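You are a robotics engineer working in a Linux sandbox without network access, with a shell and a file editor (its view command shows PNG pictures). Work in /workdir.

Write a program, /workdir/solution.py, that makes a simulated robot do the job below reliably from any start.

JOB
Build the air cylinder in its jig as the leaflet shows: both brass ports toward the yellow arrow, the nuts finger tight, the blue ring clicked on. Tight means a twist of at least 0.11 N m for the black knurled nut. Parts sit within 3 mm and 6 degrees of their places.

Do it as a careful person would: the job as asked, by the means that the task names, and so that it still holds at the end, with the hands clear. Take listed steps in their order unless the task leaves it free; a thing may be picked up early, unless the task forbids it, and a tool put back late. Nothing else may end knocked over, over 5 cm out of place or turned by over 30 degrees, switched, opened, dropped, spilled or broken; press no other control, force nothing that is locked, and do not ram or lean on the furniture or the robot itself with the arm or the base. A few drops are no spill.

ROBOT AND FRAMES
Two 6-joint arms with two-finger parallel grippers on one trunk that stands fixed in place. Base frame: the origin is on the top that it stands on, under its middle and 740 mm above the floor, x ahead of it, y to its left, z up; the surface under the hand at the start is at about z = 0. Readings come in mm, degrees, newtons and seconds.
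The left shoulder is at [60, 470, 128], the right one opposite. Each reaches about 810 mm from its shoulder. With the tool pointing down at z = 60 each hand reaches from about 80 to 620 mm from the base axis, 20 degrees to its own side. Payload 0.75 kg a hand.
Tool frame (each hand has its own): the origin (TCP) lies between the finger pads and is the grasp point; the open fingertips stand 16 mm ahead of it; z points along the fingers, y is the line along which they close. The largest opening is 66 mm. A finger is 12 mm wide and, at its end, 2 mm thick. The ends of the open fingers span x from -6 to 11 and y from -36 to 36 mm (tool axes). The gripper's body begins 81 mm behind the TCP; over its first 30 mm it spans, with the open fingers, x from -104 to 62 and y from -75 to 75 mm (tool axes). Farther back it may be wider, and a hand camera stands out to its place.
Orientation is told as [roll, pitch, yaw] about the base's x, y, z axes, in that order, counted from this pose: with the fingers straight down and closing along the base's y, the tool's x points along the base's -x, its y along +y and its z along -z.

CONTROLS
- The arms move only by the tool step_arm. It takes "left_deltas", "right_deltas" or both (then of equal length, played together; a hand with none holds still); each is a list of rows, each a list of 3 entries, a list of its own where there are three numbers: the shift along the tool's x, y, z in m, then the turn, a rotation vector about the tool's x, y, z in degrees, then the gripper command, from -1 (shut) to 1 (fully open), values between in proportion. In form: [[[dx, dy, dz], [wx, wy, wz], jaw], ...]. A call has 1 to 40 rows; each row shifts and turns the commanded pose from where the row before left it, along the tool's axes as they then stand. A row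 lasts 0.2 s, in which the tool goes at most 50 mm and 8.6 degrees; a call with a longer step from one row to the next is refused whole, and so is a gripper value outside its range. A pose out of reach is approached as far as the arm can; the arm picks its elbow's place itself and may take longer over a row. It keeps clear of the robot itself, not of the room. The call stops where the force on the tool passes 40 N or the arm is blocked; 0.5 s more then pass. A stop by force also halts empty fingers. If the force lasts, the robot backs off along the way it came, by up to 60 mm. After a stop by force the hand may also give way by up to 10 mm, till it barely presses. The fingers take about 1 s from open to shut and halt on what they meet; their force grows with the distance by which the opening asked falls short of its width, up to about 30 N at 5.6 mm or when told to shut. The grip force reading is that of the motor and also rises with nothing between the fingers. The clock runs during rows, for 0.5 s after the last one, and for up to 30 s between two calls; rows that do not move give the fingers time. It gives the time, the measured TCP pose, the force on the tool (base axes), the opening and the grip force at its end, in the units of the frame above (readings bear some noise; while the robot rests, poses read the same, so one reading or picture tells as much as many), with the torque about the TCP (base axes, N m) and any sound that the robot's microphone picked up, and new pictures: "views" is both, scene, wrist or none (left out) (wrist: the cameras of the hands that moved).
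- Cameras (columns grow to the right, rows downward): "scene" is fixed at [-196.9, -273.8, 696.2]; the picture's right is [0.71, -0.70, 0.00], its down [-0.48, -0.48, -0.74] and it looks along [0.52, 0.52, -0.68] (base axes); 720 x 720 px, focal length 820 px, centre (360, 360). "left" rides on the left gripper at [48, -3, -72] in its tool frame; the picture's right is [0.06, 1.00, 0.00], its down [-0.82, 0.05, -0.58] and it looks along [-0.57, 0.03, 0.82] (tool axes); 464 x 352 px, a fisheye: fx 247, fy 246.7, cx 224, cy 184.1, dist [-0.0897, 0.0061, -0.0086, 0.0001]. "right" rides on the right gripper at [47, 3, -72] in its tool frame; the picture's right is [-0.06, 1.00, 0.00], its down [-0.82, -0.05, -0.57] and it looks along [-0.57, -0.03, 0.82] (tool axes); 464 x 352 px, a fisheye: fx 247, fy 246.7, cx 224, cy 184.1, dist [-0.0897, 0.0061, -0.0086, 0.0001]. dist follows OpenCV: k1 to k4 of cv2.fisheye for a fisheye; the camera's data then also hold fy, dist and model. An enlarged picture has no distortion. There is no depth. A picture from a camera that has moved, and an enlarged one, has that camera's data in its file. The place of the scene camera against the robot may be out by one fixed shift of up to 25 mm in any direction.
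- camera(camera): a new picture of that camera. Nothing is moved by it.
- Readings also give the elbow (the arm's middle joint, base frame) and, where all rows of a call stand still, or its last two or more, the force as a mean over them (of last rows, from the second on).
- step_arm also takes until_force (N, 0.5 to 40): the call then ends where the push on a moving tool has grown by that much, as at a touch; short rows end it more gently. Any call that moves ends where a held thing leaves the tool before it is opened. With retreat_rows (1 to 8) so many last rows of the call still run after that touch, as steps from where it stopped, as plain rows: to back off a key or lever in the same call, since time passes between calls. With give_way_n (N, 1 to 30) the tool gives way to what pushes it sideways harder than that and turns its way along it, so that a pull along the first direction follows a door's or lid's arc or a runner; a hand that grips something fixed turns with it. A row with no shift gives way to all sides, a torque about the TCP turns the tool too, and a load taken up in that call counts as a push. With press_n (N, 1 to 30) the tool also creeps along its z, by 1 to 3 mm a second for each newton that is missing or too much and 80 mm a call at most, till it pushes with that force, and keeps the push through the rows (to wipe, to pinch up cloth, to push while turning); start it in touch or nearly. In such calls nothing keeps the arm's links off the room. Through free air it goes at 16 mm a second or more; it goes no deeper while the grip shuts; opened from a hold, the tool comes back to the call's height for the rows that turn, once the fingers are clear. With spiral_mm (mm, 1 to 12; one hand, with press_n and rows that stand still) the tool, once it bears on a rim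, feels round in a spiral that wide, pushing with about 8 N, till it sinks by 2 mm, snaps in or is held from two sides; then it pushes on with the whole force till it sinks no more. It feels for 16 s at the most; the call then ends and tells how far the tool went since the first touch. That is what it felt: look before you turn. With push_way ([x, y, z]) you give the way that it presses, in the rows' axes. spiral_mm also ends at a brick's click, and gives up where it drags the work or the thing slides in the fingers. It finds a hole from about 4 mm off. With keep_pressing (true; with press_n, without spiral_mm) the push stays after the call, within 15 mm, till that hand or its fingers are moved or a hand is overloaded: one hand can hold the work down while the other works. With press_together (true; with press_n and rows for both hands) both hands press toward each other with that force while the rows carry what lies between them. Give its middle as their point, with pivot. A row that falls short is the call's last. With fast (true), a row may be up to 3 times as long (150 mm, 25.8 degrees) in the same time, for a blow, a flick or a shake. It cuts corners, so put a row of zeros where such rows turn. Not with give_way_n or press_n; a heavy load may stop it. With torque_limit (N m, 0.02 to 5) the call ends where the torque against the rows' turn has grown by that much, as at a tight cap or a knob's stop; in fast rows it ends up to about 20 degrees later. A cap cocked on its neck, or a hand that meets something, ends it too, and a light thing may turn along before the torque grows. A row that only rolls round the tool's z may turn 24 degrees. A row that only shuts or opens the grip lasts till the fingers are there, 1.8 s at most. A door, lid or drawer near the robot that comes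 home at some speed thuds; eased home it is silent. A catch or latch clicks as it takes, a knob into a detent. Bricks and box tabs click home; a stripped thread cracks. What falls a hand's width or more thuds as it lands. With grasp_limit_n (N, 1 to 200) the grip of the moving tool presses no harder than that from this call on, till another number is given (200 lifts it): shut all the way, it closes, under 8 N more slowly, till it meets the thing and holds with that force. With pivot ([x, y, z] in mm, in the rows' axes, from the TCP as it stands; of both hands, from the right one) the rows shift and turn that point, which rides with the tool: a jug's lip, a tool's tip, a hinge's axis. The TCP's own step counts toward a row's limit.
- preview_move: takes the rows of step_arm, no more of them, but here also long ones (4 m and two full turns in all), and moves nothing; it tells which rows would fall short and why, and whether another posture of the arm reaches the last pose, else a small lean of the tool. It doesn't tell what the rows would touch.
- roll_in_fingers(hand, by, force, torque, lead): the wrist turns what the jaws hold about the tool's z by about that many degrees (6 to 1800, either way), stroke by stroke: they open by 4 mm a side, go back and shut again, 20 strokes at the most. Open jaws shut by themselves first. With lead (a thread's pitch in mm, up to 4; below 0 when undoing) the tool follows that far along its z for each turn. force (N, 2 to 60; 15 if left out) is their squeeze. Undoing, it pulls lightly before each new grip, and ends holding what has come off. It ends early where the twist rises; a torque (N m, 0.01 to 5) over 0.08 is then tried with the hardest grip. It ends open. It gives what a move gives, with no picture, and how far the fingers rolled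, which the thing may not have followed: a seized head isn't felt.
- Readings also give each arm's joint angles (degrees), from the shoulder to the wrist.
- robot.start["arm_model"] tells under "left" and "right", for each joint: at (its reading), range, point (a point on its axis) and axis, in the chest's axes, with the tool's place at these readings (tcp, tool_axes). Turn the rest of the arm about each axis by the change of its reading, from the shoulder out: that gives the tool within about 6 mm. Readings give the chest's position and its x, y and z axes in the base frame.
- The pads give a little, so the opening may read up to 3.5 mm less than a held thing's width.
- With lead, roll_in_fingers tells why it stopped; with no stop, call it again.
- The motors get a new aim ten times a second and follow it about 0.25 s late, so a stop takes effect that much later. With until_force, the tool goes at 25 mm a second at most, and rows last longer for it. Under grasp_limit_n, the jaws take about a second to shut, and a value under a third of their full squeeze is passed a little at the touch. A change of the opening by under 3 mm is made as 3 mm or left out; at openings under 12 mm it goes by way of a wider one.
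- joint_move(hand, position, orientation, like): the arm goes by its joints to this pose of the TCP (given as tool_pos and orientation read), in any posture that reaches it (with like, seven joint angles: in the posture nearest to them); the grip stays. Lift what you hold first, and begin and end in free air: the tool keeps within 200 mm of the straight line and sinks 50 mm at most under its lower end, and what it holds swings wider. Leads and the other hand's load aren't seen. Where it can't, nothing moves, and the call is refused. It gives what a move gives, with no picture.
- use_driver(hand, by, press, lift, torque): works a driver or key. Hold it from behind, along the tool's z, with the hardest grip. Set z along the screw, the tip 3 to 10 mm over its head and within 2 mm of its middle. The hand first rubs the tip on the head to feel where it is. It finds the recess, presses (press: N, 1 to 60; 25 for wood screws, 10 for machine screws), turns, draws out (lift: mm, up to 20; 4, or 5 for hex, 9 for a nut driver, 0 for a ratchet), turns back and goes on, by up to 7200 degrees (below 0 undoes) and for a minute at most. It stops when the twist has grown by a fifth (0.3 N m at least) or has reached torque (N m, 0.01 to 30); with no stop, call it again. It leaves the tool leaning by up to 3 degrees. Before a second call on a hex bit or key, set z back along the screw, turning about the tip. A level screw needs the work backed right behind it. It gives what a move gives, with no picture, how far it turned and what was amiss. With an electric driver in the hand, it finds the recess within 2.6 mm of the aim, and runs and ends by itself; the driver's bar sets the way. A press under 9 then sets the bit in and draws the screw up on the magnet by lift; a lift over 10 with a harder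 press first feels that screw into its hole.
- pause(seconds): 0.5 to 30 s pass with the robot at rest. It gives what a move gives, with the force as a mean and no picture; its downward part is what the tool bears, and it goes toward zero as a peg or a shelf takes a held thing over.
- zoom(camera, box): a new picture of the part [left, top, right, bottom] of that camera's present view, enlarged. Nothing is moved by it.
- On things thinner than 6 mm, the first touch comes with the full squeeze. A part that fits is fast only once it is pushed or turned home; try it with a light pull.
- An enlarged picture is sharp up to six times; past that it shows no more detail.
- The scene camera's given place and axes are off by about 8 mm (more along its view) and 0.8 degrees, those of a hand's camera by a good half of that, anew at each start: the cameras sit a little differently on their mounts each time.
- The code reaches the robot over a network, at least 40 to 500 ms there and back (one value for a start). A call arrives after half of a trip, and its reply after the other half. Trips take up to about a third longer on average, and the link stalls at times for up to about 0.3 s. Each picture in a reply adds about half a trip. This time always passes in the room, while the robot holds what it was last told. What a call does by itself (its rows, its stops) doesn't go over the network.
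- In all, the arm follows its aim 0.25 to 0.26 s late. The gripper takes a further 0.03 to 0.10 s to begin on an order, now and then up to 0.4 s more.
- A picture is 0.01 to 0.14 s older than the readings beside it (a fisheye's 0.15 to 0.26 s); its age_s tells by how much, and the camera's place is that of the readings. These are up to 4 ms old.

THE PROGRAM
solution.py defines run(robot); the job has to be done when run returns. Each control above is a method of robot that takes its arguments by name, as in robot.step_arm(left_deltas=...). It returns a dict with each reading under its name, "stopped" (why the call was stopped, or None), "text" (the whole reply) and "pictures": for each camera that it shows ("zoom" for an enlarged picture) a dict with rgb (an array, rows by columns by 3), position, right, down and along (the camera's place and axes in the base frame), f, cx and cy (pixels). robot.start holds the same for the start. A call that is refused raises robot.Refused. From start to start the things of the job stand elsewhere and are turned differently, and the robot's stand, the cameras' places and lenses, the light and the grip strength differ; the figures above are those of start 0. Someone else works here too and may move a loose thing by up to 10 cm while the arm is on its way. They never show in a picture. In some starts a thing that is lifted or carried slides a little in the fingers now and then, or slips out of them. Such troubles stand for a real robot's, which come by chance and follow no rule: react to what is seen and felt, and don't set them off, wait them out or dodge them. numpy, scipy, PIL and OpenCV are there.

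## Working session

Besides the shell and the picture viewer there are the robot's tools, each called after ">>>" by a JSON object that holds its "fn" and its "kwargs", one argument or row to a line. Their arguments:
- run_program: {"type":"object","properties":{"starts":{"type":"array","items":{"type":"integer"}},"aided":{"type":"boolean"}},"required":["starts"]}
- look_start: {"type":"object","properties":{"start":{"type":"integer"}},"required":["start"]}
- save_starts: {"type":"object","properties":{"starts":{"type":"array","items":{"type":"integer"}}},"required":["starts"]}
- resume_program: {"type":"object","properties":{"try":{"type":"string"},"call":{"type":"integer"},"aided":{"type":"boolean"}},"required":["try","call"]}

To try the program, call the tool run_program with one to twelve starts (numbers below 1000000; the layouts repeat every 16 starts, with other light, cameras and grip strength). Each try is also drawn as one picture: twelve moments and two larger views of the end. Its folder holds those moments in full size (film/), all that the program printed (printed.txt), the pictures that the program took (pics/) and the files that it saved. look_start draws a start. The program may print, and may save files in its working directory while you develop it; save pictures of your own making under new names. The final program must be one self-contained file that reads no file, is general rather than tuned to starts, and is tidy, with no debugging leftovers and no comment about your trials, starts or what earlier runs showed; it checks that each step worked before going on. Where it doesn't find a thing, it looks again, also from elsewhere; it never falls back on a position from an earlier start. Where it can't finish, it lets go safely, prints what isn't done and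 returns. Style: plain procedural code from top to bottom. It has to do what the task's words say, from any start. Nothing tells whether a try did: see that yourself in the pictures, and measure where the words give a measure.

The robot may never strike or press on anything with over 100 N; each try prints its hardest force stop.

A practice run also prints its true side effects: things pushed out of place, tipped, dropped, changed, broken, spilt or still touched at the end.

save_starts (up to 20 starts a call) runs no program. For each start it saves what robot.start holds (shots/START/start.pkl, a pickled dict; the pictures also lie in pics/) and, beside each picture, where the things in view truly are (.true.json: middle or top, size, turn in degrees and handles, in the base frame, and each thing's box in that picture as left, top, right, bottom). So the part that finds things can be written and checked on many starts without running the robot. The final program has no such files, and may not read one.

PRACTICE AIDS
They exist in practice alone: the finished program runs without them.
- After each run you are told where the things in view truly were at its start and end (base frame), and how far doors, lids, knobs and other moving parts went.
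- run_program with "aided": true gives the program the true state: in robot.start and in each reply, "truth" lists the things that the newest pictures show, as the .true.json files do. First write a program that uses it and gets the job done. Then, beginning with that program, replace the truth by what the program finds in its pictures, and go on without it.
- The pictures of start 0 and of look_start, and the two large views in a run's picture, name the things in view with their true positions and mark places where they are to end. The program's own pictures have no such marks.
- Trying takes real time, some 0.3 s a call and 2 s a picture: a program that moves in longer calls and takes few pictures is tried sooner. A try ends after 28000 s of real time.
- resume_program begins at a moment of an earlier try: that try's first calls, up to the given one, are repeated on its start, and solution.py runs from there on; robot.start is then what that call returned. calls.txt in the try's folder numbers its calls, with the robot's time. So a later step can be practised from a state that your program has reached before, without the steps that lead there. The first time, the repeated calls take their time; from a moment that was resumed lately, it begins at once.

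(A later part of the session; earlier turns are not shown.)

```bash
cd /workdir && cat src/d_motion.py src/e_calibrate.py src/f_room.py
```

```text
# ---------------------------------------------------------------- moving the arms
# Each joint is a spring that droops under the arm's weight and sticks until its command leads it by
# about SLACK. Commands are therefore worked out joint by joint: a moving joint is led by its slack,
# and a brief shiver centres it.

STIFFNESS = np.array([43, 265, 227, 10.4, 37, 10.4])    # N m a radian
DROOP = np.array([0, 1.5, .6, 0, 0, 0]) * DEG
SLACK = np.array([.26, .62, .5, .22, .17, .22]) * DEG
SHIVER = np.outer((1.5, -1.5, 1.4, -1.4, 1.2, -1.2, .7, 0), SLACK * [1, 1, -1, 1, 1, 1])
SIDEWAYS = np.array([1, 0, 0, 1, 0, 1], bool)           # the joints that take the tool out of the arm's plane
WIDEST = 66.0


def take_readings(reply, anew=()):
    """Notes a reply's readings; the hands in anew are now commanded to where they stand."""
    DEV["t"] = reply["time"]  #dev
    DEV["reply"] = reply  #dev
    for hand in HANDS:
        arm = ARM[hand]
        arm["q"], arm["gap"] = read_joints(reply, hand), reply[hand + "_finger_gap"]
        arm["push"], arm["torque"] = reply[hand + "_contact_force"][2], reply[hand + "_torque"][2]
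        if hand in anew:
            arm["command"] = forward(hand, arm["q"])


def wake(robot):
    DEV["live"] = hasattr(robot, "zoom")  #dev
    WORLD.update(jig=None, wall=555.0, leaflet=np.full(len(TABLE_Y), 420.0), parts=[], retries=0,
                 clutter=np.full((len(TABLE_X), len(TABLE_Y)), 100.0))
    for hand in HANDS:
        lens = robot.start["pictures"][hand]
        seat = inv(read_pose(robot.start, hand)) @ camera_pose(lens)
        seat[:3, 3] = 47.5, -3 if hand == "left" else 3, -72
        ARM[hand] = {"seat": seat, "flaws": np.zeros(len(FLAW_SIZE)), "opening": WIDEST, "held": None,
                     "bias": np.zeros(6), "lead": np.zeros(6), "aim": read_joints(robot.start, hand),
                     "lens": lens, "tint": top_tint(lens["rgb"])}
    take_readings(robot.start)
    for hand in HANDS:
        ARM[hand]["command"] = order(hand, ARM[hand]["q"])


def order(hand, q, extra=0.0):
    """The pose to command for the joints to come to q."""
    return forward(hand, q - DROOP * own_weight(q) + ARM[hand]["bias"] + extra)


def command(robot, hand, poses, openings=None):
    """Plays commanded poses, one a row, with an opening for each or with the present one."""
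    arm, rows = ARM[hand], []
    for pose, opening in zip(poses, openings or itertools.repeat(arm["opening"])):
        step = offset(inv(arm["command"]) @ pose, np.eye(4)).round(9)
        most = 8.4 * DEG if step[:5].any() else 23.9 * DEG
        parts = int(max(norm(step[:3]) / 48, norm(step[3:]) / most)) + 1
        for k in range(parts):
            shift = nudge(step * k / parts)[:3, :3].T @ step[:3] / parts
            rows.append([(shift / 1000).tolist(), (step[3:] / parts / DEG).tolist(), 2 * opening / WIDEST - 1])
        arm["command"], arm["opening"] = pose, opening
    for first in range(0, len(rows), 40):
        reply = robot.step_arm(**{hand + "_deltas": rows[first:first + 40]})
        take_readings(reply, [hand] if reply["stopped"] else [])
        dev_call(hand, reply, {})  #dev
        if reply["stopped"] or "out of reach" in reply["text"]:
            arm["lead"], arm["aim"] = np.zeros(6), arm["q"]
            if not reply["stopped"]:
                arm["command"] = order(hand, arm["q"])
                raise Trouble(f"the {hand} hand fell short of its aim")
            if hand == "left" and "upper arm" in reply["stopped"]:
                WORLD["wall"] = min(WORLD["wall"], elbow_side(hand, arm["q"]) - 15)
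            raise Trouble(f"the {hand} hand was {reply['stopped']}")
        if arm["held"] and arm["gap"] < arm["held"]["gap"] - 6.5:
            raise Trouble(f"the {arm['held']['kind']} has left the fingers")


def way_to(hand, goal, pace, first=None):
    """Joint angles on the straight way to a true pose, pace mm or a like turn apart."""
    first, last = ARM[hand]["q"] if first is None else first, joints_for(hand, goal)
    if last is None:
        raise Trouble(f"the {hand} hand cannot reach that far")
    start, end = true_pose(hand, first)[:3, 3], goal[:3, 3]
    spin = (last - first)[5] - (last - first)[0]
    count = int(max(norm(end - start) / pace, np.abs(np.r_[last - first, spin]).max() / (8 * DEG))) + 1
    joints = []
    for share in np.arange(1, count) / count:
        plain = first + share * (last - first)
        pose = true_pose(hand, plain)
        pose[:3, 3] = start + share * (end - start)
        q = joints_for(hand, pose)
        joints.append(plain if q is None else q)
    return joints + [last]


def follow(robot, hand, joints, ending=SHIVER):
    """Leads the arm through a list of joint angles, and ends with rows of offsets from the last."""
    arm, poses = ARM[hand], []
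    last, lead = arm["q"], arm["lead"]
    for q in joints:
        lead = (lead + (q - last) / (.25 * DEG)).clip(-1, 1)
        poses.append(order(hand, q, lead * SLACK))
        last = q
    arm["lead"], arm["aim"] = lead * (ending is not SHIVER), last
    command(robot, hand, poses + [order(hand, last, extra) for extra in ending])


def glide(robot, hand, goal, pace=8.0):
    """Moves the tool straight to a true pose."""
    follow(robot, hand, way_to(hand, goal, pace))


def settle(robot, hand, goal, level, height=1.5, tip=(0, 0, 16)):
    """Corrects the command till the point tip of the tool is that near its goal.

    The joints that move the tool in the arm's plane, or those that move it sideways, are left
    alone once they are right.
    """
    arm, wanted = ARM[hand], joints_for(hand, goal)
    if wanted is None:
        raise Trouble(f"the {hand} hand cannot reach that far")
    for attempt in range(12):
        ease, outward = 1 + .07 * attempt, turn(2, wanted[0])[:3, :3]
        miss = (carry(tool_pose(hand), tip) - carry(goal, tip)) @ outward / [level, level, height] / ease
        askew = norm(offset(tool_pose(hand), goal)[3:]) > DEG * ease
        if norm(miss[:2]) < 1 and abs(miss[2]) < 1 and not askew:
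            break
        off = np.where(SIDEWAYS, abs(miss[1]) > .7, abs(miss[0]) > .7 or abs(miss[2]) > 1) | askew | (attempt == 0)
        gain = 0 if arm["lead"].any() else .9 if attempt < 2 else .5
        arm["bias"] = (arm["bias"] + gain * off * (arm["aim"] - arm["q"])).clip(-4 * DEG, 4 * DEG)
        arm["lead"], arm["aim"] = np.zeros(6), wanted
        command(robot, hand, [order(hand, wanted, extra * off) for extra in SHIVER])
    dev_print("   settle", hand, attempt, (carry(tool_pose(hand), tip) - carry(goal, tip)).round(2))  #dev


def press(robot, hand, goal, force, tip):
    """Lowers the tool toward a true pose and bears straight down on its point tip with about that force.

    The joints that bear no load shiver meanwhile, so that a chamfer can guide the tool.
    Gives the height at which the point has come to rest.
    """
    joints = way_to(hand, goal, 3)
    heights = [carry(forward(hand, joints[-1] + 1e-5 * unit), tip)[2] for unit in np.eye(7, 6)]
    levers = (heights[6] - np.array(heights[:6])) / 1e-5 / 1000
    bearing = np.abs(levers) > .1
    forces = np.r_[np.linspace(0, force, int(force / 3) + 2)[1:], np.full(len(SHIVER) - 2, force)]
    shivers = np.resize(SHIVER[:2], (len(forces), 6))
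    shivers[-3:] = SHIVER[-3:]
    ending = np.outer(forces, levers / STIFFNESS) + np.where(bearing, np.sign(levers) * SLACK, shivers)
    follow(robot, hand, joints, ending)
    dev_print("   press", force, "F", DEV["reply"][hand + "_contact_force"], (carry(tool_pose(hand), tip) - carry(goal, tip)).round(2))  #dev
    return carry(tool_pose(hand), tip)[2]


def relax(robot, hand):
    """Takes the push off whatever the hand bears on."""
    arm = ARM[hand]
    arm["lead"], arm["aim"] = np.zeros(6), arm["q"]
    command(robot, hand, [order(hand, arm["q"])])


def set_jaws(robot, hand, opening):
    command(robot, hand, [ARM[hand]["command"]] * 2, [opening] * 2)
# ---------------------------------------------------------------- calibrating the arms on the jig

TABLE_X, TABLE_Y = np.arange(15, 630, 3), np.arange(-345, 540, 3)
TABLE = grid(TABLE_X, TABLE_Y, [0])

WALL_BESIDE_JIG = 562   # how far to the left of the jig the upper arm may lean
SIGHTS = []     # hand, joints, whether the jig or the fingers were seen, their pose in the camera, weights


def note_sight(picture, fixed, pose, spread):
    play = doubts(.35, .35, .12, .12) if fixed else doubts(.1, .3, .2, .2)
    trust = np.linalg.cholesky(inv(spread + np.diag(play ** 2))).T
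    SIGHTS.append((picture["hand"], picture["q"], fixed, inv(picture["camera"]) @ pose, trust))


def sight_miss(sight, flaws, jig):
    hand, q, fixed, seen, trust = sight
    expected = inv(true_pose(hand, q, flaws)) @ at(*jig[:2], 0, jig[2]) if fixed else np.eye(4)
    return trust @ offset(inv(camera_seat(hand, flaws) @ seen) @ expected, np.eye(4))


def calibrate():
    """Finds the flaws of both arms and the jig's place that explain all sights best."""
    size = len(FLAW_SIZE)
    values = np.r_[ARM["left"]["flaws"], ARM["right"]["flaws"], WORLD["jig"][:2, 3], yaw_of(WORLD["jig"])]
    prior = 1 / np.r_[FLAW_SIZE, FLAW_SIZE, 1e4, 1e4, 1e2] ** 2
    for _ in range(3):
        weights, pull = np.diag(prior), -prior * values
        DEV["calib"] = []  #dev
        for sight in SIGHTS:
            index = np.r_[np.arange(size) + size * HANDS.index(sight[0]), -3, -2, -1]
            miss = sight_miss(sight, *np.split(values[index], [size]))
            slopes = np.array([sight_miss(sight, *np.split(values[index] + 1e-6 * unit, [size])) - miss
                               for unit in np.eye(size + 3)]).T / 1e-6
            trust = 1 / np.sqrt(1 + miss @ miss / 50)
            weights[np.ix_(index, index)] += trust * slopes.T @ slopes
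            pull[index] -= trust * slopes.T @ miss
            DEV["calib"].append(miss)  #dev
        values = values + np.linalg.solve(weights, pull)
    ARM["left"]["flaws"], ARM["right"]["flaws"] = values[:size], values[size:-3]
    WORLD.update(jig=at(*values[-3:-1], 0, values[-1]), wall=values[-2] + WALL_BESIDE_JIG)


def sight_jig(picture, guess, doubt):
    """Measures the jig in a picture, up to doubt mm from guess; gives its pose, or None."""
    jig = SHAPES["jig"]
    pose = seek(jig, guess, picture, doubt, doubt / 2, np.array([-1, 0, 1]) * doubt / 8)
    pose = seek(jig, pose, picture, 5, 6, (-2, 0, 2))
    pose, share, spread = fit(jig, pose, [picture], doubts(20, 20, 6, 6), reach=5)
    pose, share, spread = fit(jig, pose, [picture], doubts(20, 20, 6, 6), reach=2)
    arrow = shows(picture, "yellow", carry(pose, [[-50, 0, PLATE_TOP], [50, 0, PLATE_TOP]]))
    dev_print("   jig", picture["hand"], picture["id"], round(share, 2), arrow, offset(pose, guess)[:3].round(1), (offset(pose, guess)[3:] / DEG).round(1))  #dev
    if share < .6 or arrow[1] or np.sqrt(np.diag(spread)[3:]).max() > .6 * DEG:
        return None
    note_sight(picture, True, pose, spread)
    return pose


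def blue_plates(picture):
    """Rough poses of the blue plates with a yellow arrow that a picture shows."""
    points = TABLE + [0, 0, PLATE_TOP]
    blue = shows(picture, "blue", points).reshape(len(TABLE_X), -1)
    cover = cv2.blur(blue.astype(np.float32), (39, 39)).ravel()
    yellow = points[shows(picture, "yellow", points)]
    poses = []
    while cover.max() > .4:
        middle = points[cover.argmax()]
        cover[norm(points - middle, axis=1) < 120] = 0
        arrow = yellow[np.abs(norm(yellow - middle, axis=1) - 50) < 18]
        if len(arrow) > 5:
            away = middle - np.median(arrow, axis=0)
            poses.append(at(*middle[:2], 0, np.arctan2(away[1], away[0])))
    return poses


def jig_picture(robot, hand, pose, margin):
    return photograph(robot, hand, carry(pose, [[*((PLATE + margin) * corner), PLATE_TOP] for corner in CORNERS]))


def find_jig(robot, hand, picture):
    for guess in blue_plates(picture):
        close = jig_picture(robot, hand, guess, 20)
        guess = seek(SHAPES["jig"], guess, close, 20, 0, range(-18, 19, 6))
        pose = sight_jig(close, guess, 15)
        if pose is not None:
            WORLD["jig"] = at(*pose[:2, 3], 0, yaw_of(pose))
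            return calibrate()


def measure_jig(robot, hand):
    """Adds a sight of the jig from where the hand stands."""
    known = sum(sight[0] == hand for sight in SIGHTS)
    doubt = 40 if known == 0 else 20 if known < 4 else 8
    if sight_jig(jig_picture(robot, hand, WORLD["jig"], .7 * doubt), WORLD["jig"], doubt) is not None:
        calibrate()


def measure_fingers(robot, hand, gap):
    """Adds a sight of the hand's own fingers."""
    set_jaws(robot, hand, gap)
    tool = tool_pose(hand)
    picture = photograph(robot, hand, carry(tool, grid([-10, 14], [-gap / 2 - 12, gap / 2 + 12], [-10, 18])))
    fingers = dict(picture["fingers"][0], blocks=[])
    picture["fingers"] = (fingers, tool)
    pose = seek(fingers, tool, picture, 5, 10)
    pose, share, spread = fit(fingers, pose, [picture], doubts(5, 5, .5, .5), reach=1.5)
    dev_print("   fingers", hand, round(share, 2), offset(inv(tool) @ pose, np.eye(4))[:3].round(1))  #dev
    if share > .6:
        note_sight(picture, False, pose, spread)
        calibrate()
# ---------------------------------------------------------------- keeping clear

ROOM = {"blocks": [], "rounds": [(0, 0, 0, 52, 0, 115), (-5, 0, 0, 30, 0, 2000)]
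        + [(*SHOULDER[hand][:2], 0, radius, 0, top) for hand in HANDS for radius, top in ((114, 22), (76, 190))]}
LEAFLET_LEAN, LEAFLET_TOP, CLUTTER_TOP = .33, 275, 24
PARK = {"left": at(280, 430, 240, -np.pi / 2) @ DOWN, "right": at(260, -400, 240, np.pi / 2) @ DOWN}


def finger_points(gap):
    """Points on the fingers, in the tool frame."""
    points = []
    for up in np.r_[0:40:4, 40:95:8]:
        flare = min(up, 63)
        across = np.linspace(-1 - .35 * flare, 10 + .25 * flare, 4 + flare // 8)
        points += [[x, side * (gap / 2 + y), 16 - up] for x in across for side in (1, -1)
                   for y in (.09 * up, min(1.8 + .47 * up, 28))]
    return np.array(points)


BODY = np.vstack([grid(np.linspace(-26, 26, 6), np.linspace(-76, 76, 16), [-78]),
                  grid(np.linspace(32, 62, 4), [-10, 0, 10], [-66]),
                  grid(np.linspace(-112, -35, 8), np.linspace(-24, 24, 5), [-96, -140]),
                  *[circle(45, z, 10)[:, :3] for z in (-160, -230)]])


def distance(points, solid):
    """How far the points stay from a shape, taken to reach down to the top; all in the shape's frame."""
    gaps = [np.maximum(np.hypot(points[:, 0] - x, points[:, 1] - y) - radius, points[:, 2] - top).min()
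            for x, y, _, radius, _, top in solid["rounds"]]
    for planes in solid["blocks"]:
        planes = planes[planes[:, 2] > -.9]
        gaps.append((points @ planes[:, :3].T + planes[:, 3]).max(1).min())
    return min(gaps)


def standing(but=None):
    """The jig and the parts that no hand holds, as (shape, pose) pairs."""
    parts = [part for part in WORLD["parts"] if part is not but and part["state"] in ("loose", "fitted")]
    jig = [] if WORLD["jig"] is None else [(SHAPES["jig"], WORLD["jig"])]
    return jig + [(SHAPES[part["kind"]], part["pose"]) for part in parts]


def clearance(points, things):
    """How far the points stay from the room, the leaflet, low clutter and the (shape, pose) pairs."""
    gaps = [distance(points, ROOM)]
    beyond = np.interp(points[:, 1], TABLE_Y, WORLD["leaflet"]) + LEAFLET_LEAN * points[:, 2] - points[:, 0]
    gaps.append(np.maximum(beyond, points[:, 2] - LEAFLET_TOP).min())
    low = points[points[:, 2] < CLUTTER_TOP + 20]
    if len(low):
        cells = ((low[:, :2] - TABLE[0, :2]) / 3).round().clip(0, [len(TABLE_X) - 1, len(TABLE_Y) - 1]).astype(int)
        gaps.append(np.maximum(WORLD["clutter"][cells[:, 0], cells[:, 1]], low[:, 2] - CLUTTER_TOP).min())
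    middle, size = points[:, :2].mean(0), np.ptp(points[:, :2], axis=0).max()
    for solid, pose in things:
        if norm(pose[:2, 3] - middle) < size + 140:
            gaps.append(distance(carry(inv(pose), points), solid))
    return min(gaps)


def hand_points(hand):
    """Points on a gripper and on what it holds, in the tool frame."""
    points = [finger_points(ARM[hand]["gap"]), BODY]
    if ARM[hand]["held"]:
        part = ARM[hand]["held"]
        points.append(carry(part["in hand"], SHAPES[part["kind"]]["edges"][:, :3]))
    return np.vstack(points)


def highest(hand, pose, height):
    """The joints for pose, raised as near to that height as the arm gets."""
    for lift in np.arange(max(height - pose[2, 3], 0), -10, -10).clip(0):
        q = joints_for(hand, raised(pose, lift))
        if q is not None:
            return q


def level_routes(hand, goal, pace):
    """Lists of poses that lead to a goal: straight, turning last, turning first, and round about."""
    start = tool_pose(hand)
    middle = (start[:2, 3] + goal[:2, 3]) / 2
    stations = [(None, goal), (goal[:2, 3], start), (start[:2, 3], goal)]
    for spot, like in stations + list(itertools.product((middle + [90, 0], middle + [0, 90], middle - [0, 90]),
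                                                        (start, goal))):
        station = like if spot is None else at(*(spot - like[:2, 3])) @ like
        if joints_for(hand, station) is not None:
            joints = [ARM[hand]["q"]] + way_to(hand, station, pace)
            yield [true_pose(hand, q) for q in joints + ([] if spot is None else way_to(hand, goal, pace, joints[-1]))]


def travel(robot, hand, goal, pace=40.0, margin=22.0):
    """Goes up, across and down to a true pose, high enough to clear all that is known.

    An empty hand also stays above the tallest loose part, which may have been moved.
    """
    start, points, things = tool_pose(hand), hand_points(hand), standing()
    lowest = min(start[2, 3], goal[2, 3])
    if not ARM[hand]["held"]:
        lowest = max([lowest] + [TALL[part["kind"]] + 35 for part in WORLD["parts"] if part["state"] != "fitted"])
    if joints_for(hand, goal) is None:
        raise Trouble(f"the {hand} hand cannot reach that far")
    ends = min(clearance(carry(pose, points), []) for pose in (start, goal))
    routes = []
    for level in level_routes(hand, goal, pace):
        for height in np.arange(lowest, lowest + 260, 15):
            joints = [q for q in (highest(hand, pose, height) for pose in level) if q is not None]
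            room = min(clearance(carry(true_pose(hand, q), points), things) for q in joints)
            routes.append((min(room, margin) - height / 100 - len(joints) / 10, room, joints))
            if room >= margin:
                break
        if max(route[1] for route in routes) >= min(12, ends - 1):
            break
    _, room, joints = max(routes, key=lambda route: route[0])
    dev_print("   travel", hand, goal[:3, 3].round(), "top", true_pose(hand, joints[len(joints) // 2])[2, 3].round(), "room", round(room, 1), "routes", len(routes))  #dev
    if room < min(0, ends - 1):
        raise Trouble(f"the {hand} hand has no free way")
    first, last = true_pose(hand, joints[0]), true_pose(hand, joints[-1])
    up = way_to(hand, first, pace / 2) if first[2, 3] > start[2, 3] + 3 else []
    down = way_to(hand, goal, pace / 2, joints[-1]) if last[2, 3] > goal[2, 3] + 3 else []
    follow(robot, hand, up + up[-1:] + joints[1:] + joints[-1:] + down)


def park(robot, hand):
    if norm(tool_pose(hand)[:3, 3] - PARK[hand][:3, 3]) > 40:
        travel(robot, hand, PARK[hand])


def make_way(robot, hand):
    """Takes the other hand out of the way."""
    park(robot, HANDS[1 - HANDS.index(hand)])


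def unbend(robot, hand):
    """Leads an arm away from the straight elbow. It folds the right way only while the wrist sinks."""
    arm = ARM[hand]
    for _ in range(5):
        if arm["q"][2] > 35 * DEG:
            return
        bend = max(17 * DEG - arm["q"][2], 0)
        lift = max(185 + 270 * bend - tool_pose(hand)[2, 3], 0) / 540
        top = arm["q"] - [0, lift, 0, 0, 0, 0]
        follow(robot, hand, [*np.linspace(arm["q"], top, 4), *np.linspace(top, top + [0, 0, bend, 0, 0, 0], 6)], ())
        dev_print("unbend", (arm["q"] / DEG).round(1), tool_pose(hand)[:3, 3].round())  #dev
        if arm["q"][2] > 14 * DEG:
            follow(robot, hand, np.linspace(arm["q"], arm["q"] + np.array([0, -22, 32, 0, -10, 0]) * DEG, 9), ())
            dev_print("unbend", (arm["q"] / DEG).round(1), tool_pose(hand)[:3, 3].round())  #dev
    raise Trouble(f"the {hand} elbow does not bend")


def vantage(hand, target, distance, roll=0.0, lean=0.0, bearing=0.0):
    """A tool pose that looks at a point, leaning outward as far as the reach calls for.

    roll and bearing (degrees) count from the direction in which the arm stretches; lean (degrees)
    tips the tool toward that bearing.
    """
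    outward = np.arctan2(*(target - SHOULDER[hand])[1::-1])
    for more in (0, 10, 20, 30, 40, -10, -20):
        pose = (at(*target, outward) @ turn(1, -more * DEG) @ turn(2, bearing * DEG) @ turn(1, -lean * DEG)
                @ turn(2, (roll - bearing) * DEG) @ DOWN @ at(15, 0, -distance))
        if joints_for(hand, pose) is not None and pose[2, 3] > 170 and clearance(carry(pose, BODY), []) > 25:
            return pose
```

```bash
cd /workdir && cat src/g_survey.py src/h_plan.py src/i_handle.py
```

```text
# ---------------------------------------------------------------- finding the things

ROWS = {"left": (120, 280, 440), "right": (-40, -200)}
COLUMNS, TILE = (120, 300, 480), 105
SHIFTS = itertools.cycle([(-40, -80), (70, -30), (-90, 30), (30, 50)])
KINDS = ("end cap", "barrel", "piston", "front cap", "ring", "nut")
FACE = {"end cap": (12, 29), "barrel": (21.7, 64), "piston": (14, 17), "front cap": (21, 29),
        "nut": (5.7, 16), "ring": (11, 9)}      # radius and height of a circle on each part's upper face
PORT_HEIGHT = {"end cap": 14, "front cap": 17}
SURE = .55                                      # the share of a part's edges that must be found


def look_down_at(robot, hand, x, y):
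    """Brings the camera over a spot of the top; gives False where it cannot get there."""
    side = -1 if hand == "left" else 1
    outward = np.arctan2(y - SHOULDER[hand][1], x - SHOULDER[hand][0])
    pose = vantage(hand, np.array([x, y + 20 * side, 0.0]), 250, wrap(side * np.pi / 2 - outward) / DEG)
    if pose is not None:
        make_way(robot, hand)
        travel(robot, hand, pose)
    return pose is not None


def wide_picture(robot, hand):
    return enlarge(robot, hand, 110, 0, 340, 230)


def strip_pictures(robot, hand, xs, y):
    """Pictures of the top round these spots, and a wide one."""
    tiles = [grid([x - TILE, x + TILE], [y - TILE, y + TILE], [0]) for x in xs]
    return [photograph(robot, hand, tile) for tile in tiles] + [wide_picture(robot, hand)]


def learn_arm(robot, hand):
    """Calibrates an arm by looking at the jig from several sides, and at its own fingers."""
    for view in ((0, 0, 0), (110, 0, 0), (-110, 0, 0), (-40, 22, -80), (0, 22, 0), (40, 22, 80)):
        pose = vantage(hand, WORLD["jig"][:3, 3], 215, *view)
        if pose is not None:
            travel(robot, hand, pose)
            measure_jig(robot, hand)
    if sum(sight[0] == hand for sight in SIGHTS) < 3:
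        raise Trouble(f"the {hand} camera cannot make out the jig")
    for gap in (20, WIDEST):
        measure_fingers(robot, hand, gap)


def first_look(robot):
    """Finds the jig, calibrates both arms and gives pictures of the whole top."""
    for hand in HANDS:
        unbend(robot, hand)
    for x, y in ((260, 170), (300, 50), (200, 120), (300, 320)):
        if WORLD["jig"] is None and look_down_at(robot, "left", x, y):
            find_jig(robot, "left", wide_picture(robot, "left"))
    if WORLD["jig"] is None:
        raise Trouble("the jig is nowhere to be seen")
    pictures = []
    for hand in HANDS:
        make_way(robot, hand)
        learn_arm(robot, hand)
        for y in ROWS[hand]:
            if look_down_at(robot, hand, COLUMNS[1], y):
                if abs(y - WORLD["jig"][1, 3]) > 100:
                    measure_jig(robot, hand)
                pictures += strip_pictures(robot, hand, COLUMNS, y)
    return [locate(picture) for picture in pictures]


def second_look(robot):
    """Pictures of the whole top, each time from other places between those of the first look."""
    pictures, (ahead, aside) = [], next(SHIFTS)
    for hand in reversed(HANDS):
        for y in np.add(ROWS[hand], aside):
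            if look_down_at(robot, hand, COLUMNS[1] + ahead, y):
                pictures += strip_pictures(robot, hand, COLUMNS, y)
    return pictures


def map_leaflet(pictures):
    """Notes for each y where the green top ends at the leaflet's foot."""
    green = np.any([shows(picture, "green", TABLE) & in_view(picture, TABLE) for picture in pictures], axis=0)
    green = cv2.morphologyEx(green.reshape(len(TABLE_X), -1).astype(np.uint8), cv2.MORPH_OPEN, np.ones((5, 5)))
    ends = np.maximum((green * TABLE_X[:, None]).max(0), 380).astype(np.float32)[None]
    ends = cv2.morphologyEx(ends, cv2.MORPH_CLOSE, np.ones((1, 41)))
    WORLD["leaflet"] = cv2.erode(ends, np.ones((1, 5)))[0]


def open_top():
    """For each spot of the top, whether a part could stand there."""
    beside = np.abs(carry(inv(WORLD["jig"]), TABLE)[:, :2]) - PLATE
    free = (beside.max(1) > 3) & (TABLE[:, 0] < np.interp(TABLE[:, 1], TABLE_Y, WORLD["leaflet"]))
    for x, y, _, radius, _, _ in ROOM["rounds"]:
        free &= np.hypot(TABLE[:, 0] - x, TABLE[:, 1] - y) > radius - 15
    return free


def map_clutter(pictures):
    """Notes how far each spot is from the low things that are neither the jig nor a part."""
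    things = standing()
    seen = np.array([in_view(picture, TABLE, things) for picture in pictures])
    green = np.array([shows(picture, "green", TABLE) for picture in pictures])
    clutter = seen.any(0) & ~(seen & green).any(0) & open_top()
    for solid, pose in things[1:]:
        clutter &= norm(TABLE - pose[:3, 3], axis=1) > np.abs(solid["edges"][:, :2]).max() * 1.3 + 4
    clutter = cv2.morphologyEx(clutter.reshape(len(TABLE_X), -1).astype(np.uint8), cv2.MORPH_OPEN, np.ones((7, 7)))
    WORLD["clutter"] = 3 * cv2.distanceTransform(1 - clutter, cv2.DIST_L2, 5) - 2


def has_colour(kind, pose, picture, others):
    """Whether the part's upper face has its colour in the picture."""
    radius, height = FACE[kind]
    points = carry(pose, circle(radius, height, 24)[:, :3])
    points = points[in_view(picture, points, [(SHAPES[kind], pose), *others])]
    if len(points) < 6:
        return False
    share = {colour: shows(picture, colour, points).mean() for colour in colours(picture)}
    if kind == "ring":
        return share["blue"] > .5
    if kind == "nut":
        return share["dark"] > .6
    return share["bare"] + share["blue"] + share["yellow"] < .5


def measure(kind, guess, picture, level, height, others):
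    """A standing part's pose in a picture, within so many mm of guess, and how well it fits (0 to 1)."""
    solid, square = SHAPES[kind], kind.endswith("cap")
    pose = seek(solid, guess, picture, level, height, (-8, -4, 0, 4, 8) if square else (0,), others)
    pose, share, _ = fit(solid, pose, [picture], doubts(4, 1.5 + height / 2, .3, 6 * square), others, reach=2)
    return pose, share


def clearest(kind, pose, pictures, others):
    """The pictures that show most of a part standing at pose, best first."""
    def worth(picture):
        edges = seen_edges(SHAPES[kind], pose, picture["eye"], (picture["fingers"], *others))
        count = inside(picture, project(picture, carry(pose, edges[:, :3]))).sum()
        return count * (picture["f"] / norm(pose[:3, 3] - picture["eye"])) ** .3
    return sorted((picture for picture in pictures if worth(picture) > 20), key=worth, reverse=True)


def vacant(spots, solid, others):
    """For each spot, whether a shape could stand there beside the other (shape, pose) pairs."""
    gaps = [norm(spots - pose[:3, 3], axis=1) - other["edges"][:, 0].max() for other, pose in others]
    return np.min(gaps + [np.full(len(spots), np.inf)], axis=0) > solid["edges"][:, 0].max() - 4


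def hunt(kind, pictures, free):
    """The poses at which the pictures show such a part on the free spots, the surest first."""
    solid, others = SHAPES[kind], standing()
    spots = TABLE[free & vacant(TABLE, solid, others[1:])]
    tops = spots + [0, 0, FACE[kind][1]]
    seen = np.array([in_view(picture, tops, others) for picture in pictures])
    bare = np.array([shows(picture, "bare", tops) for picture in pictures]) & seen
    likely = seen.sum(0) > bare.sum(0) * (0 if kind == "ring" else 2)
    if kind == "ring":
        blue = np.any([shows(picture, "blue", tops) for picture in pictures], axis=0)
        likely &= norm(spots[:, None] - spots[blue][::3], axis=2).min(1, initial=99) < 12
    spots, seen = spots[likely], seen[:, likely]
    yaws = np.arange(0, 90, 10) * DEG if kind.endswith("cap") else [0]
    total, count = np.zeros((2, len(yaws), len(spots)))
    blocks = (spots // 60) @ [100, 1, 0]
    for block, (k, yaw) in itertools.product(np.unique(blocks), enumerate(yaws)):
        here = blocks == block
        for picture, views in zip(pictures, seen):
            if views[here].any():
                merit, number = likeness(solid, turn(2, yaw), spots[here], picture, 3, others)
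                total[k, here] += merit * views[here]
                count[k, here] += number * views[here]
    merits = total / (count + 30)
    found = []
    for _ in range(8 if kind == "nut" else 3):
        if not merits.size or merits.max() < .1:
            break
        k, index = np.unravel_index(merits.argmax(), merits.shape)
        guess = at(*spots[index], yaws[k])
        views = clearest(kind, guess, pictures, others)[:2]
        tries = [measure(kind, guess, picture, 4, 0, others) for picture in views]
        tries = [(pose, share * has_colour(kind, pose, view, others)) for (pose, share), view in zip(tries, views)]
        pose, share = max(tries, key=lambda result: result[1], default=(guess, 0))
        dev_print("   hunt", kind, spots[index][:2], "merit", merits.max().round(2), "share", np.round([t[1] for t in tries], 2))  #dev
        known = others[1:] + [(solid, other) for _, other in found]
        if share > SURE and merits.max() > .18 and vacant(pose[None, :3, 3], solid, known)[0]:
            found.append((share + merits.max(), at(*pose[:2, 3], 0, yaw_of(pose))))
        merits[:, norm(spots - spots[index], axis=1) < 15] = 0
    return [pose for _, pose in sorted(found, key=lambda result: -result[0])]


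def find_port(part, pictures):
    """Turns a cap's frame so that its brass port is toward -x, if the pictures show the port."""
    patch = grid([-29.5, -31], np.arange(-6, 6.1, 1.5), PORT_HEIGHT[part["kind"]] + np.arange(-6, 6.1, 1.5))
    others, counts = standing(), []
    for k in range(4):
        points = carry(part["pose"] @ turn(2, k * np.pi / 2), patch)
        counts.append(max((shows(picture, "yellow", points) & in_view(picture, points, others)).sum()
                          for picture in pictures))
    dev_print("   port", part["kind"], np.array(counts))  #dev
    if max(counts) >= 10 + 3 * sorted(counts)[-2]:
        part.update(pose=part["pose"] @ turn(2, np.argmax(counts) * np.pi / 2), port=True)


def lost_parts():
    return [part for part in WORLD["parts"] if part["state"] == "lost"]


def find_parts(pictures, free):
    """Gives a pose to the lost parts that the pictures show on the free spots."""
    found = []
    for kind in KINDS:
        missing = [part for part in lost_parts() if part["kind"] == kind]
        for part, pose in zip(missing, hunt(kind, pictures, free) if missing and pictures else []):
            part.update(pose=pose, state="loose", port=not kind.endswith("cap"))
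            found.append(part)
    for part in found:
        if not part["port"]:
            find_port(part, pictures)
    dev_print("found", [(p["kind"], *p["pose"][:2, 3].astype(int).tolist(), p["port"]) for p in found], "lost", [p["kind"] for p in lost_parts()])  #dev


def survey(robot):
    """Finds the jig, the parts and what else stands on the top."""
    pictures = first_look(robot)
    DEV["ids"] = [p["id"] for p in pictures]  #dev
    WORLD["work"] = raised(WORLD["jig"], PLATE_TOP)
    map_leaflet(pictures)
    find_parts(pictures, open_top())
    if lost_parts():
        more = second_look(robot)
        find_parts(more, open_top())
        pictures += more
    map_clutter(pictures)


def nearer_hand(pose):
    return "left" if pose[1, 3] > 0 else "right"


def search(robot, part):
    """Looks for a lost part, first round its last place and then all over the top."""
    DEV["tag"] = "search " + part["kind"]  #dev
    if part["pose"] is not None:
        hand, (x, y), pictures = nearer_hand(part["pose"]), part["pose"][:2, 3], []
        for row in (y - 65, y + 65):
            if look_down_at(robot, hand, np.clip(x, 170, 380), row):
                pictures += strip_pictures(robot, hand, (x - 65, x + 65), row)
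        find_parts(pictures, open_top() & (norm(TABLE[:, :2] - [x, y], axis=1) < 170))
    if part["state"] == "lost":
        find_parts(second_look(robot), open_top())
    if part["state"] == "lost":
        raise Trouble(f"the {part['kind']} is nowhere to be seen")


def part_picture(robot, hand, kind, pose, margin=8):
    return photograph(robot, hand, around(pose, WIDE[kind] + margin, 0, min(TALL[kind], 90)))


def seek_port(robot, part):
    """Looks at a cap from one side after another till its port shows."""
    hand = nearer_hand(part["pose"])
    for corner in CORNERS:
        x, y, _ = carry(part["pose"], [*np.multiply(corner, 80), 0])
        if not part["port"] and look_down_at(robot, hand, np.clip(x, 130, 420), y):
            find_port(part, [part_picture(robot, hand, part["kind"], part["pose"])])
    if not part["port"]:
        part["state"] = "lost"
        raise Trouble(f"the port of the {part['kind']} does not show")
# ---------------------------------------------------------------- choosing hands and grasps

# For each part: where the fingers take it (how far aside of its axis, and how high), its width
# there, the opening to come with, and the directions (degrees) from which it can be taken.
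GRASPS = {"end cap": (ROD_OUT, 62, 50, 66, (0, 90, 180, 270)), "barrel": (0, 54, 46, 62, (0,)),
          "piston": (0, 92, 16, 36, (0,)), "front cap": (0, 16, 58, 66, (0, 180)),
          "nut": (0, 9, 16, 28, (0,)), "ring": (0, 7.5, 26, 38, (0,))}
PAD = at(2.5, 0, 9)     # where the fingers hold, in the tool frame
LEANS = (0, 10, -10, 20, -20, 30, -30)
EASY = 42               # the comfort of a way with ample room and reach at both ends
DICE = np.random.default_rng(0)


def holds(kind, leans):
    """The poses of the tool in a part's frame at which it can hold the part, with their costs, cheapest first."""
    aside, height, _, _, bearings = GRASPS[kind]
    shifts = ((0, 0), (3, 0), (3, 3)) if kind in ("nut", "ring") else ((0, 0),)
    found = []
    for lean, bearing, side, (x, z) in itertools.product(leans, bearings, (1, -1) if aside else (1,), shifts):
        hold = turn(2, bearing * DEG) @ at(-side * aside, 0, height) @ turn(1, lean * DEG) @ DOWN @ inv(PAD @ at(x))
        hold = raised(hold, z + max(0, 1.5 - carry(hold, [[-1, 0, 16], [10, 0, 16]])[:, 2].min()))
        if distance(carry(hold, BODY), SHAPES[kind]) > 8:
            found.append((hold, .2 * abs(lean) + .5 * (bearing != 0) + 2 * (side < 0) + x + z))
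    return sorted(found, key=lambda item: item[1])


def turns(kind, pose):
    """The poses that are all the same for a part at pose."""
    return [pose] if kind.endswith("cap") else [pose @ turn(2, k * 15 * DEG) for k in range(24)]


def comfort(hand, tool, lift, swing, points, things):
    """How good a pose is for working at, for rising by lift and rolling by swing; None if it will not do.

    After mishaps chance has a growing say, so that a bad way is not chosen again and again.
    """
    joints = [joints_for(hand, pose) for pose in (tool, raised(tool, lift))]
    if any(q is None for q in joints):
        return None
    spare = min(np.r_[q - JOINT_LOW, JOINT_HIGH - q, JOINT_HIGH[5] - abs(q[5]) - swing].min() for q in joints) / DEG
    bend = min(q[2] for q in joints) / DEG
    if spare < 4 or bend < 33:
        return None
    room = clearance(carry(tool, points), things)
    whim = 2 * WORLD["retries"] * DICE.random()
    return None if room < .3 else 6 * np.log(min(room, 12)) + min(bend, 55) / 8 - abs(joints[0][5]) / 2 + whim


def best_of(hand, hold, poses, rise, swing, points, things):
    """The comfort and the pose of the best of a part's poses; rise is the height its foot must reach."""
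    scores = [(comfort(hand, pose @ hold, rise - pose[2, 3], swing, points, things), pose) for pose in poses]
    return max((score for score in scores if score[0] is not None), key=lambda score: score[0], default=None)


def hover_lift(kind, hold):
    """How far a hand must rise from its hold for the fingertips to be well over the part."""
    return TALL[kind] + 14 - carry(hold, [4, 0, 16])[2]


def plan(part, start, goals, rise, leans=LEANS, swing=0.0):
    """The best way to take a part from start to one of the goal poses, or None.

    Gives the hand, the tool's pose in the part's frame and the part's poses at both ends.
    """
    kind, things, ways = part["kind"], standing(part), []
    width, opening = GRASPS[kind][2:4]
    taking, leaving = (np.vstack([finger_points(gap), BODY]) for gap in (opening, min(width + 8, WIDEST)))
    for (hold, cost), hand in itertools.product(holds(kind, leans), HANDS):
        if ways and max(way[0] for way in ways) > EASY + 4 * WORLD["retries"] - cost:
            break
        first = best_of(hand, hold, turns(kind, start), start[2, 3] + hover_lift(kind, hold), 0, taking, things)
        last = first and best_of(hand, hold, goals, rise, swing, leaving, things)
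        if last:
            ways.append((first[0] + last[0] - cost, hand, hold, first[1], last[1]))
    return max(ways, key=lambda way: way[0])[1:] if ways else None


def free_spots(part, near):
    """Roomy spots of the top for setting a part down, the handiest first."""
    spots = grid(np.arange(110, 420, 30), np.arange(-150, 400, 30), [5])
    things, rim = standing(part), circle(WIDE[part["kind"]], 0, 8)[:, :3]
    room = np.array([clearance(spot + rim, things) for spot in spots])
    cost = norm(spots[:, :2] - near[:2, 3], axis=1) / 12 - room.clip(max=55)
    return [at(*spots[k, :2]) for k in np.argsort(cost) if room[k] > 12]


def plan_relay(part, *task):
    """A way to a spot of the top from which the part can be taken on as plan would for this task."""
    kind = part["kind"]
    for spot in free_spots(part, WORLD["jig"])[:20]:
        for yaw in (0, 90, 45, 135, 180, 270) if kind.endswith("cap") else (0,):
            pose = spot @ turn(2, yaw * DEG)
            way = plan(part, pose, *task) and plan(part, part["pose"], turns(kind, pose), 25)
            if way:
                return way
    raise Trouble(f"no hand can get at the {kind}")
# ---------------------------------------------------------------- taking and leaving parts

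def sight_part(robot, hand, part, level, height):
    """Measures a loose part again; one that is not there any more counts as lost."""
    picture = part_picture(robot, hand, part["kind"], part["pose"], level)
    pose, share = measure(part["kind"], part["pose"], picture, level, height, standing(part))
    dev_print("   sight", part["kind"], picture["id"], round(share, 2), offset(pose, part["pose"])[:3].round(1), (offset(pose, part["pose"])[3:] / DEG).round(1))  #dev
    if share < SURE - .1:
        part["state"] = "lost"
        raise Trouble(f"the {part['kind']} is not where it was")
    part["pose"] = at(*pose[:3, 3], yaw_of(pose))


def pick_up(robot, hand, part, hold):
    kind, arm = part["kind"], ARM[hand]
    width, opening = GRASPS[kind][2:4]
    DEV["tag"] = "pick " + kind  #dev
    make_way(robot, hand)
    set_jaws(robot, hand, opening)
    lift = hover_lift(kind, hold)
    travel(robot, hand, raised(part["pose"] @ hold, lift + 5))
    sight_part(robot, hand, part, 10, 4)
    settle(robot, hand, raised(part["pose"] @ hold, lift), 1.5, 3)
    glide(robot, hand, raised(part["pose"] @ hold, 3))
    sight_part(robot, hand, part, 4, 2)
    settle(robot, hand, part["pose"] @ hold, .9, 1)
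    in_hand = inv(tool_pose(hand)) @ part["pose"]
    in_hand[1, 3] = 0
    set_jaws(robot, hand, 0)
    dev_print("picked", kind, "gap", arm["gap"], "in hand", offset(in_hand, inv(hold))[:3].round(1), "grip", DEV["reply"][hand + "_grasp_force"])  #dev
    if not width - 5 < arm["gap"] < width + 2:
        raise Trouble(f"the fingers did not close on the {kind}")
    part.update({"state": "held", "in hand": in_hand, "gap": arm["gap"]})
    arm["held"] = part
    glide(robot, hand, raised(tool_pose(hand), 25))


def sight_in_hand(picture, part, others):
    """Measures how a held part sits in the fingers, where it may have slid or swung."""
    solid, tool = SHAPES[part["kind"]], picture["tool"]
    swung = [tool @ PAD @ turn(1, angle * DEG) @ inv(PAD) @ part["in hand"] for angle in range(-12, 13, 3)]
    shifts = grid(np.arange(-6, 6.1), [0], np.arange(-4, 15.1)) @ tool[:3, :3].T
    doubt = np.array([2.5, .3, 2.5, .7 * DEG, 5 * DEG, 1.5 * DEG * part["kind"].endswith("cap")])
    results = [fit(solid, guess, [picture], doubt, others, 2.5, inv(guess) @ tool @ PAD)
               for guess in (tool @ part["in hand"], likeliest(solid, swung, shifts, picture, 1, others))]
    pose, share, _ = results[int(results[1][1] > results[0][1] + .08)]
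    change = offset(inv(tool) @ pose, part["in hand"])  #dev
    dev_print("   in hand", part["kind"], picture["id"], round(results[0][1], 2), round(results[1][1], 2), change[:3].round(2), (change[3:] / DEG).round(1), "gap", picture["gap"])  #dev
    if share < .35:
        raise Trouble(f"the {part['kind']} cannot be made out in the fingers")
    part["in hand"] = inv(tool) @ pose


def rise(robot, hand):
    """Lifts the open fingers clear of what stands round them."""
    tool = tool_pose(hand)
    tips = carry(tool, [4, 0, 16])
    tops = [pose[2, 3] + solid["edges"][:, 2].max() for solid, pose in standing() if norm(pose[:2, 3] - tips[:2]) < 60]
    clear = highest(hand, tool, tool[2, 3] + max(tops, default=20) + 12 - tips[2])
    if clear is not None:
        glide(robot, hand, true_pose(hand, clear))


def let_go(robot, hand):
    relax(robot, hand)
    ARM[hand]["held"] = None
    set_jaws(robot, hand, min(ARM[hand]["gap"] + 10, WIDEST))


def set_down(robot, hand, part, spot):
    DEV["tag"] = "set down " + part["kind"]  #dev
    travel(robot, hand, raised(spot @ inv(part["in hand"]), 25), 25)
    sight_in_hand(part_picture(robot, hand, part["kind"], tool_pose(hand) @ part["in hand"]), part, standing())
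    glide(robot, hand, raised(spot @ inv(part["in hand"]), -5), 4)
    pose = tool_pose(hand) @ part["in hand"]
    part.update(state="loose", pose=at(*pose[:2, 3], 0, yaw_of(pose)))
    let_go(robot, hand)
    rise(robot, hand)


def put_aside(robot, hand, part):
    """Sets a held part down on a free spot nearby."""
    pose, points, things = tool_pose(hand) @ part["in hand"], hand_points(hand), standing()
    relax(robot, hand)
    for spot in free_spots(part, pose)[WORLD["retries"]:]:
        spot = spot @ turn(2, yaw_of(pose))
        if comfort(hand, raised(spot @ inv(part["in hand"]), 3), 25, 0, points, things) is not None:
            return set_down(robot, hand, part, spot)
    raise Trouble(f"there is no room to set the {part['kind']} down")


def recover(robot):
    """After a mishap, sets down what is still held and takes the hands clear."""
    take_readings(robot.pause(seconds=1.5))
    for hand in HANDS:
        arm, part = ARM[hand], ARM[hand]["held"]
        if part and arm["gap"] < part["gap"] - 6.5:
            part.update(state="lost", pose=tool_pose(hand) @ part["in hand"])
            arm["held"] = None
        elif part:
            put_aside(robot, hand, part)
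        elif arm["opening"] <= ON_NUT and arm["gap"] > 3:
            let_go(robot, hand)
        rise(robot, hand)
```

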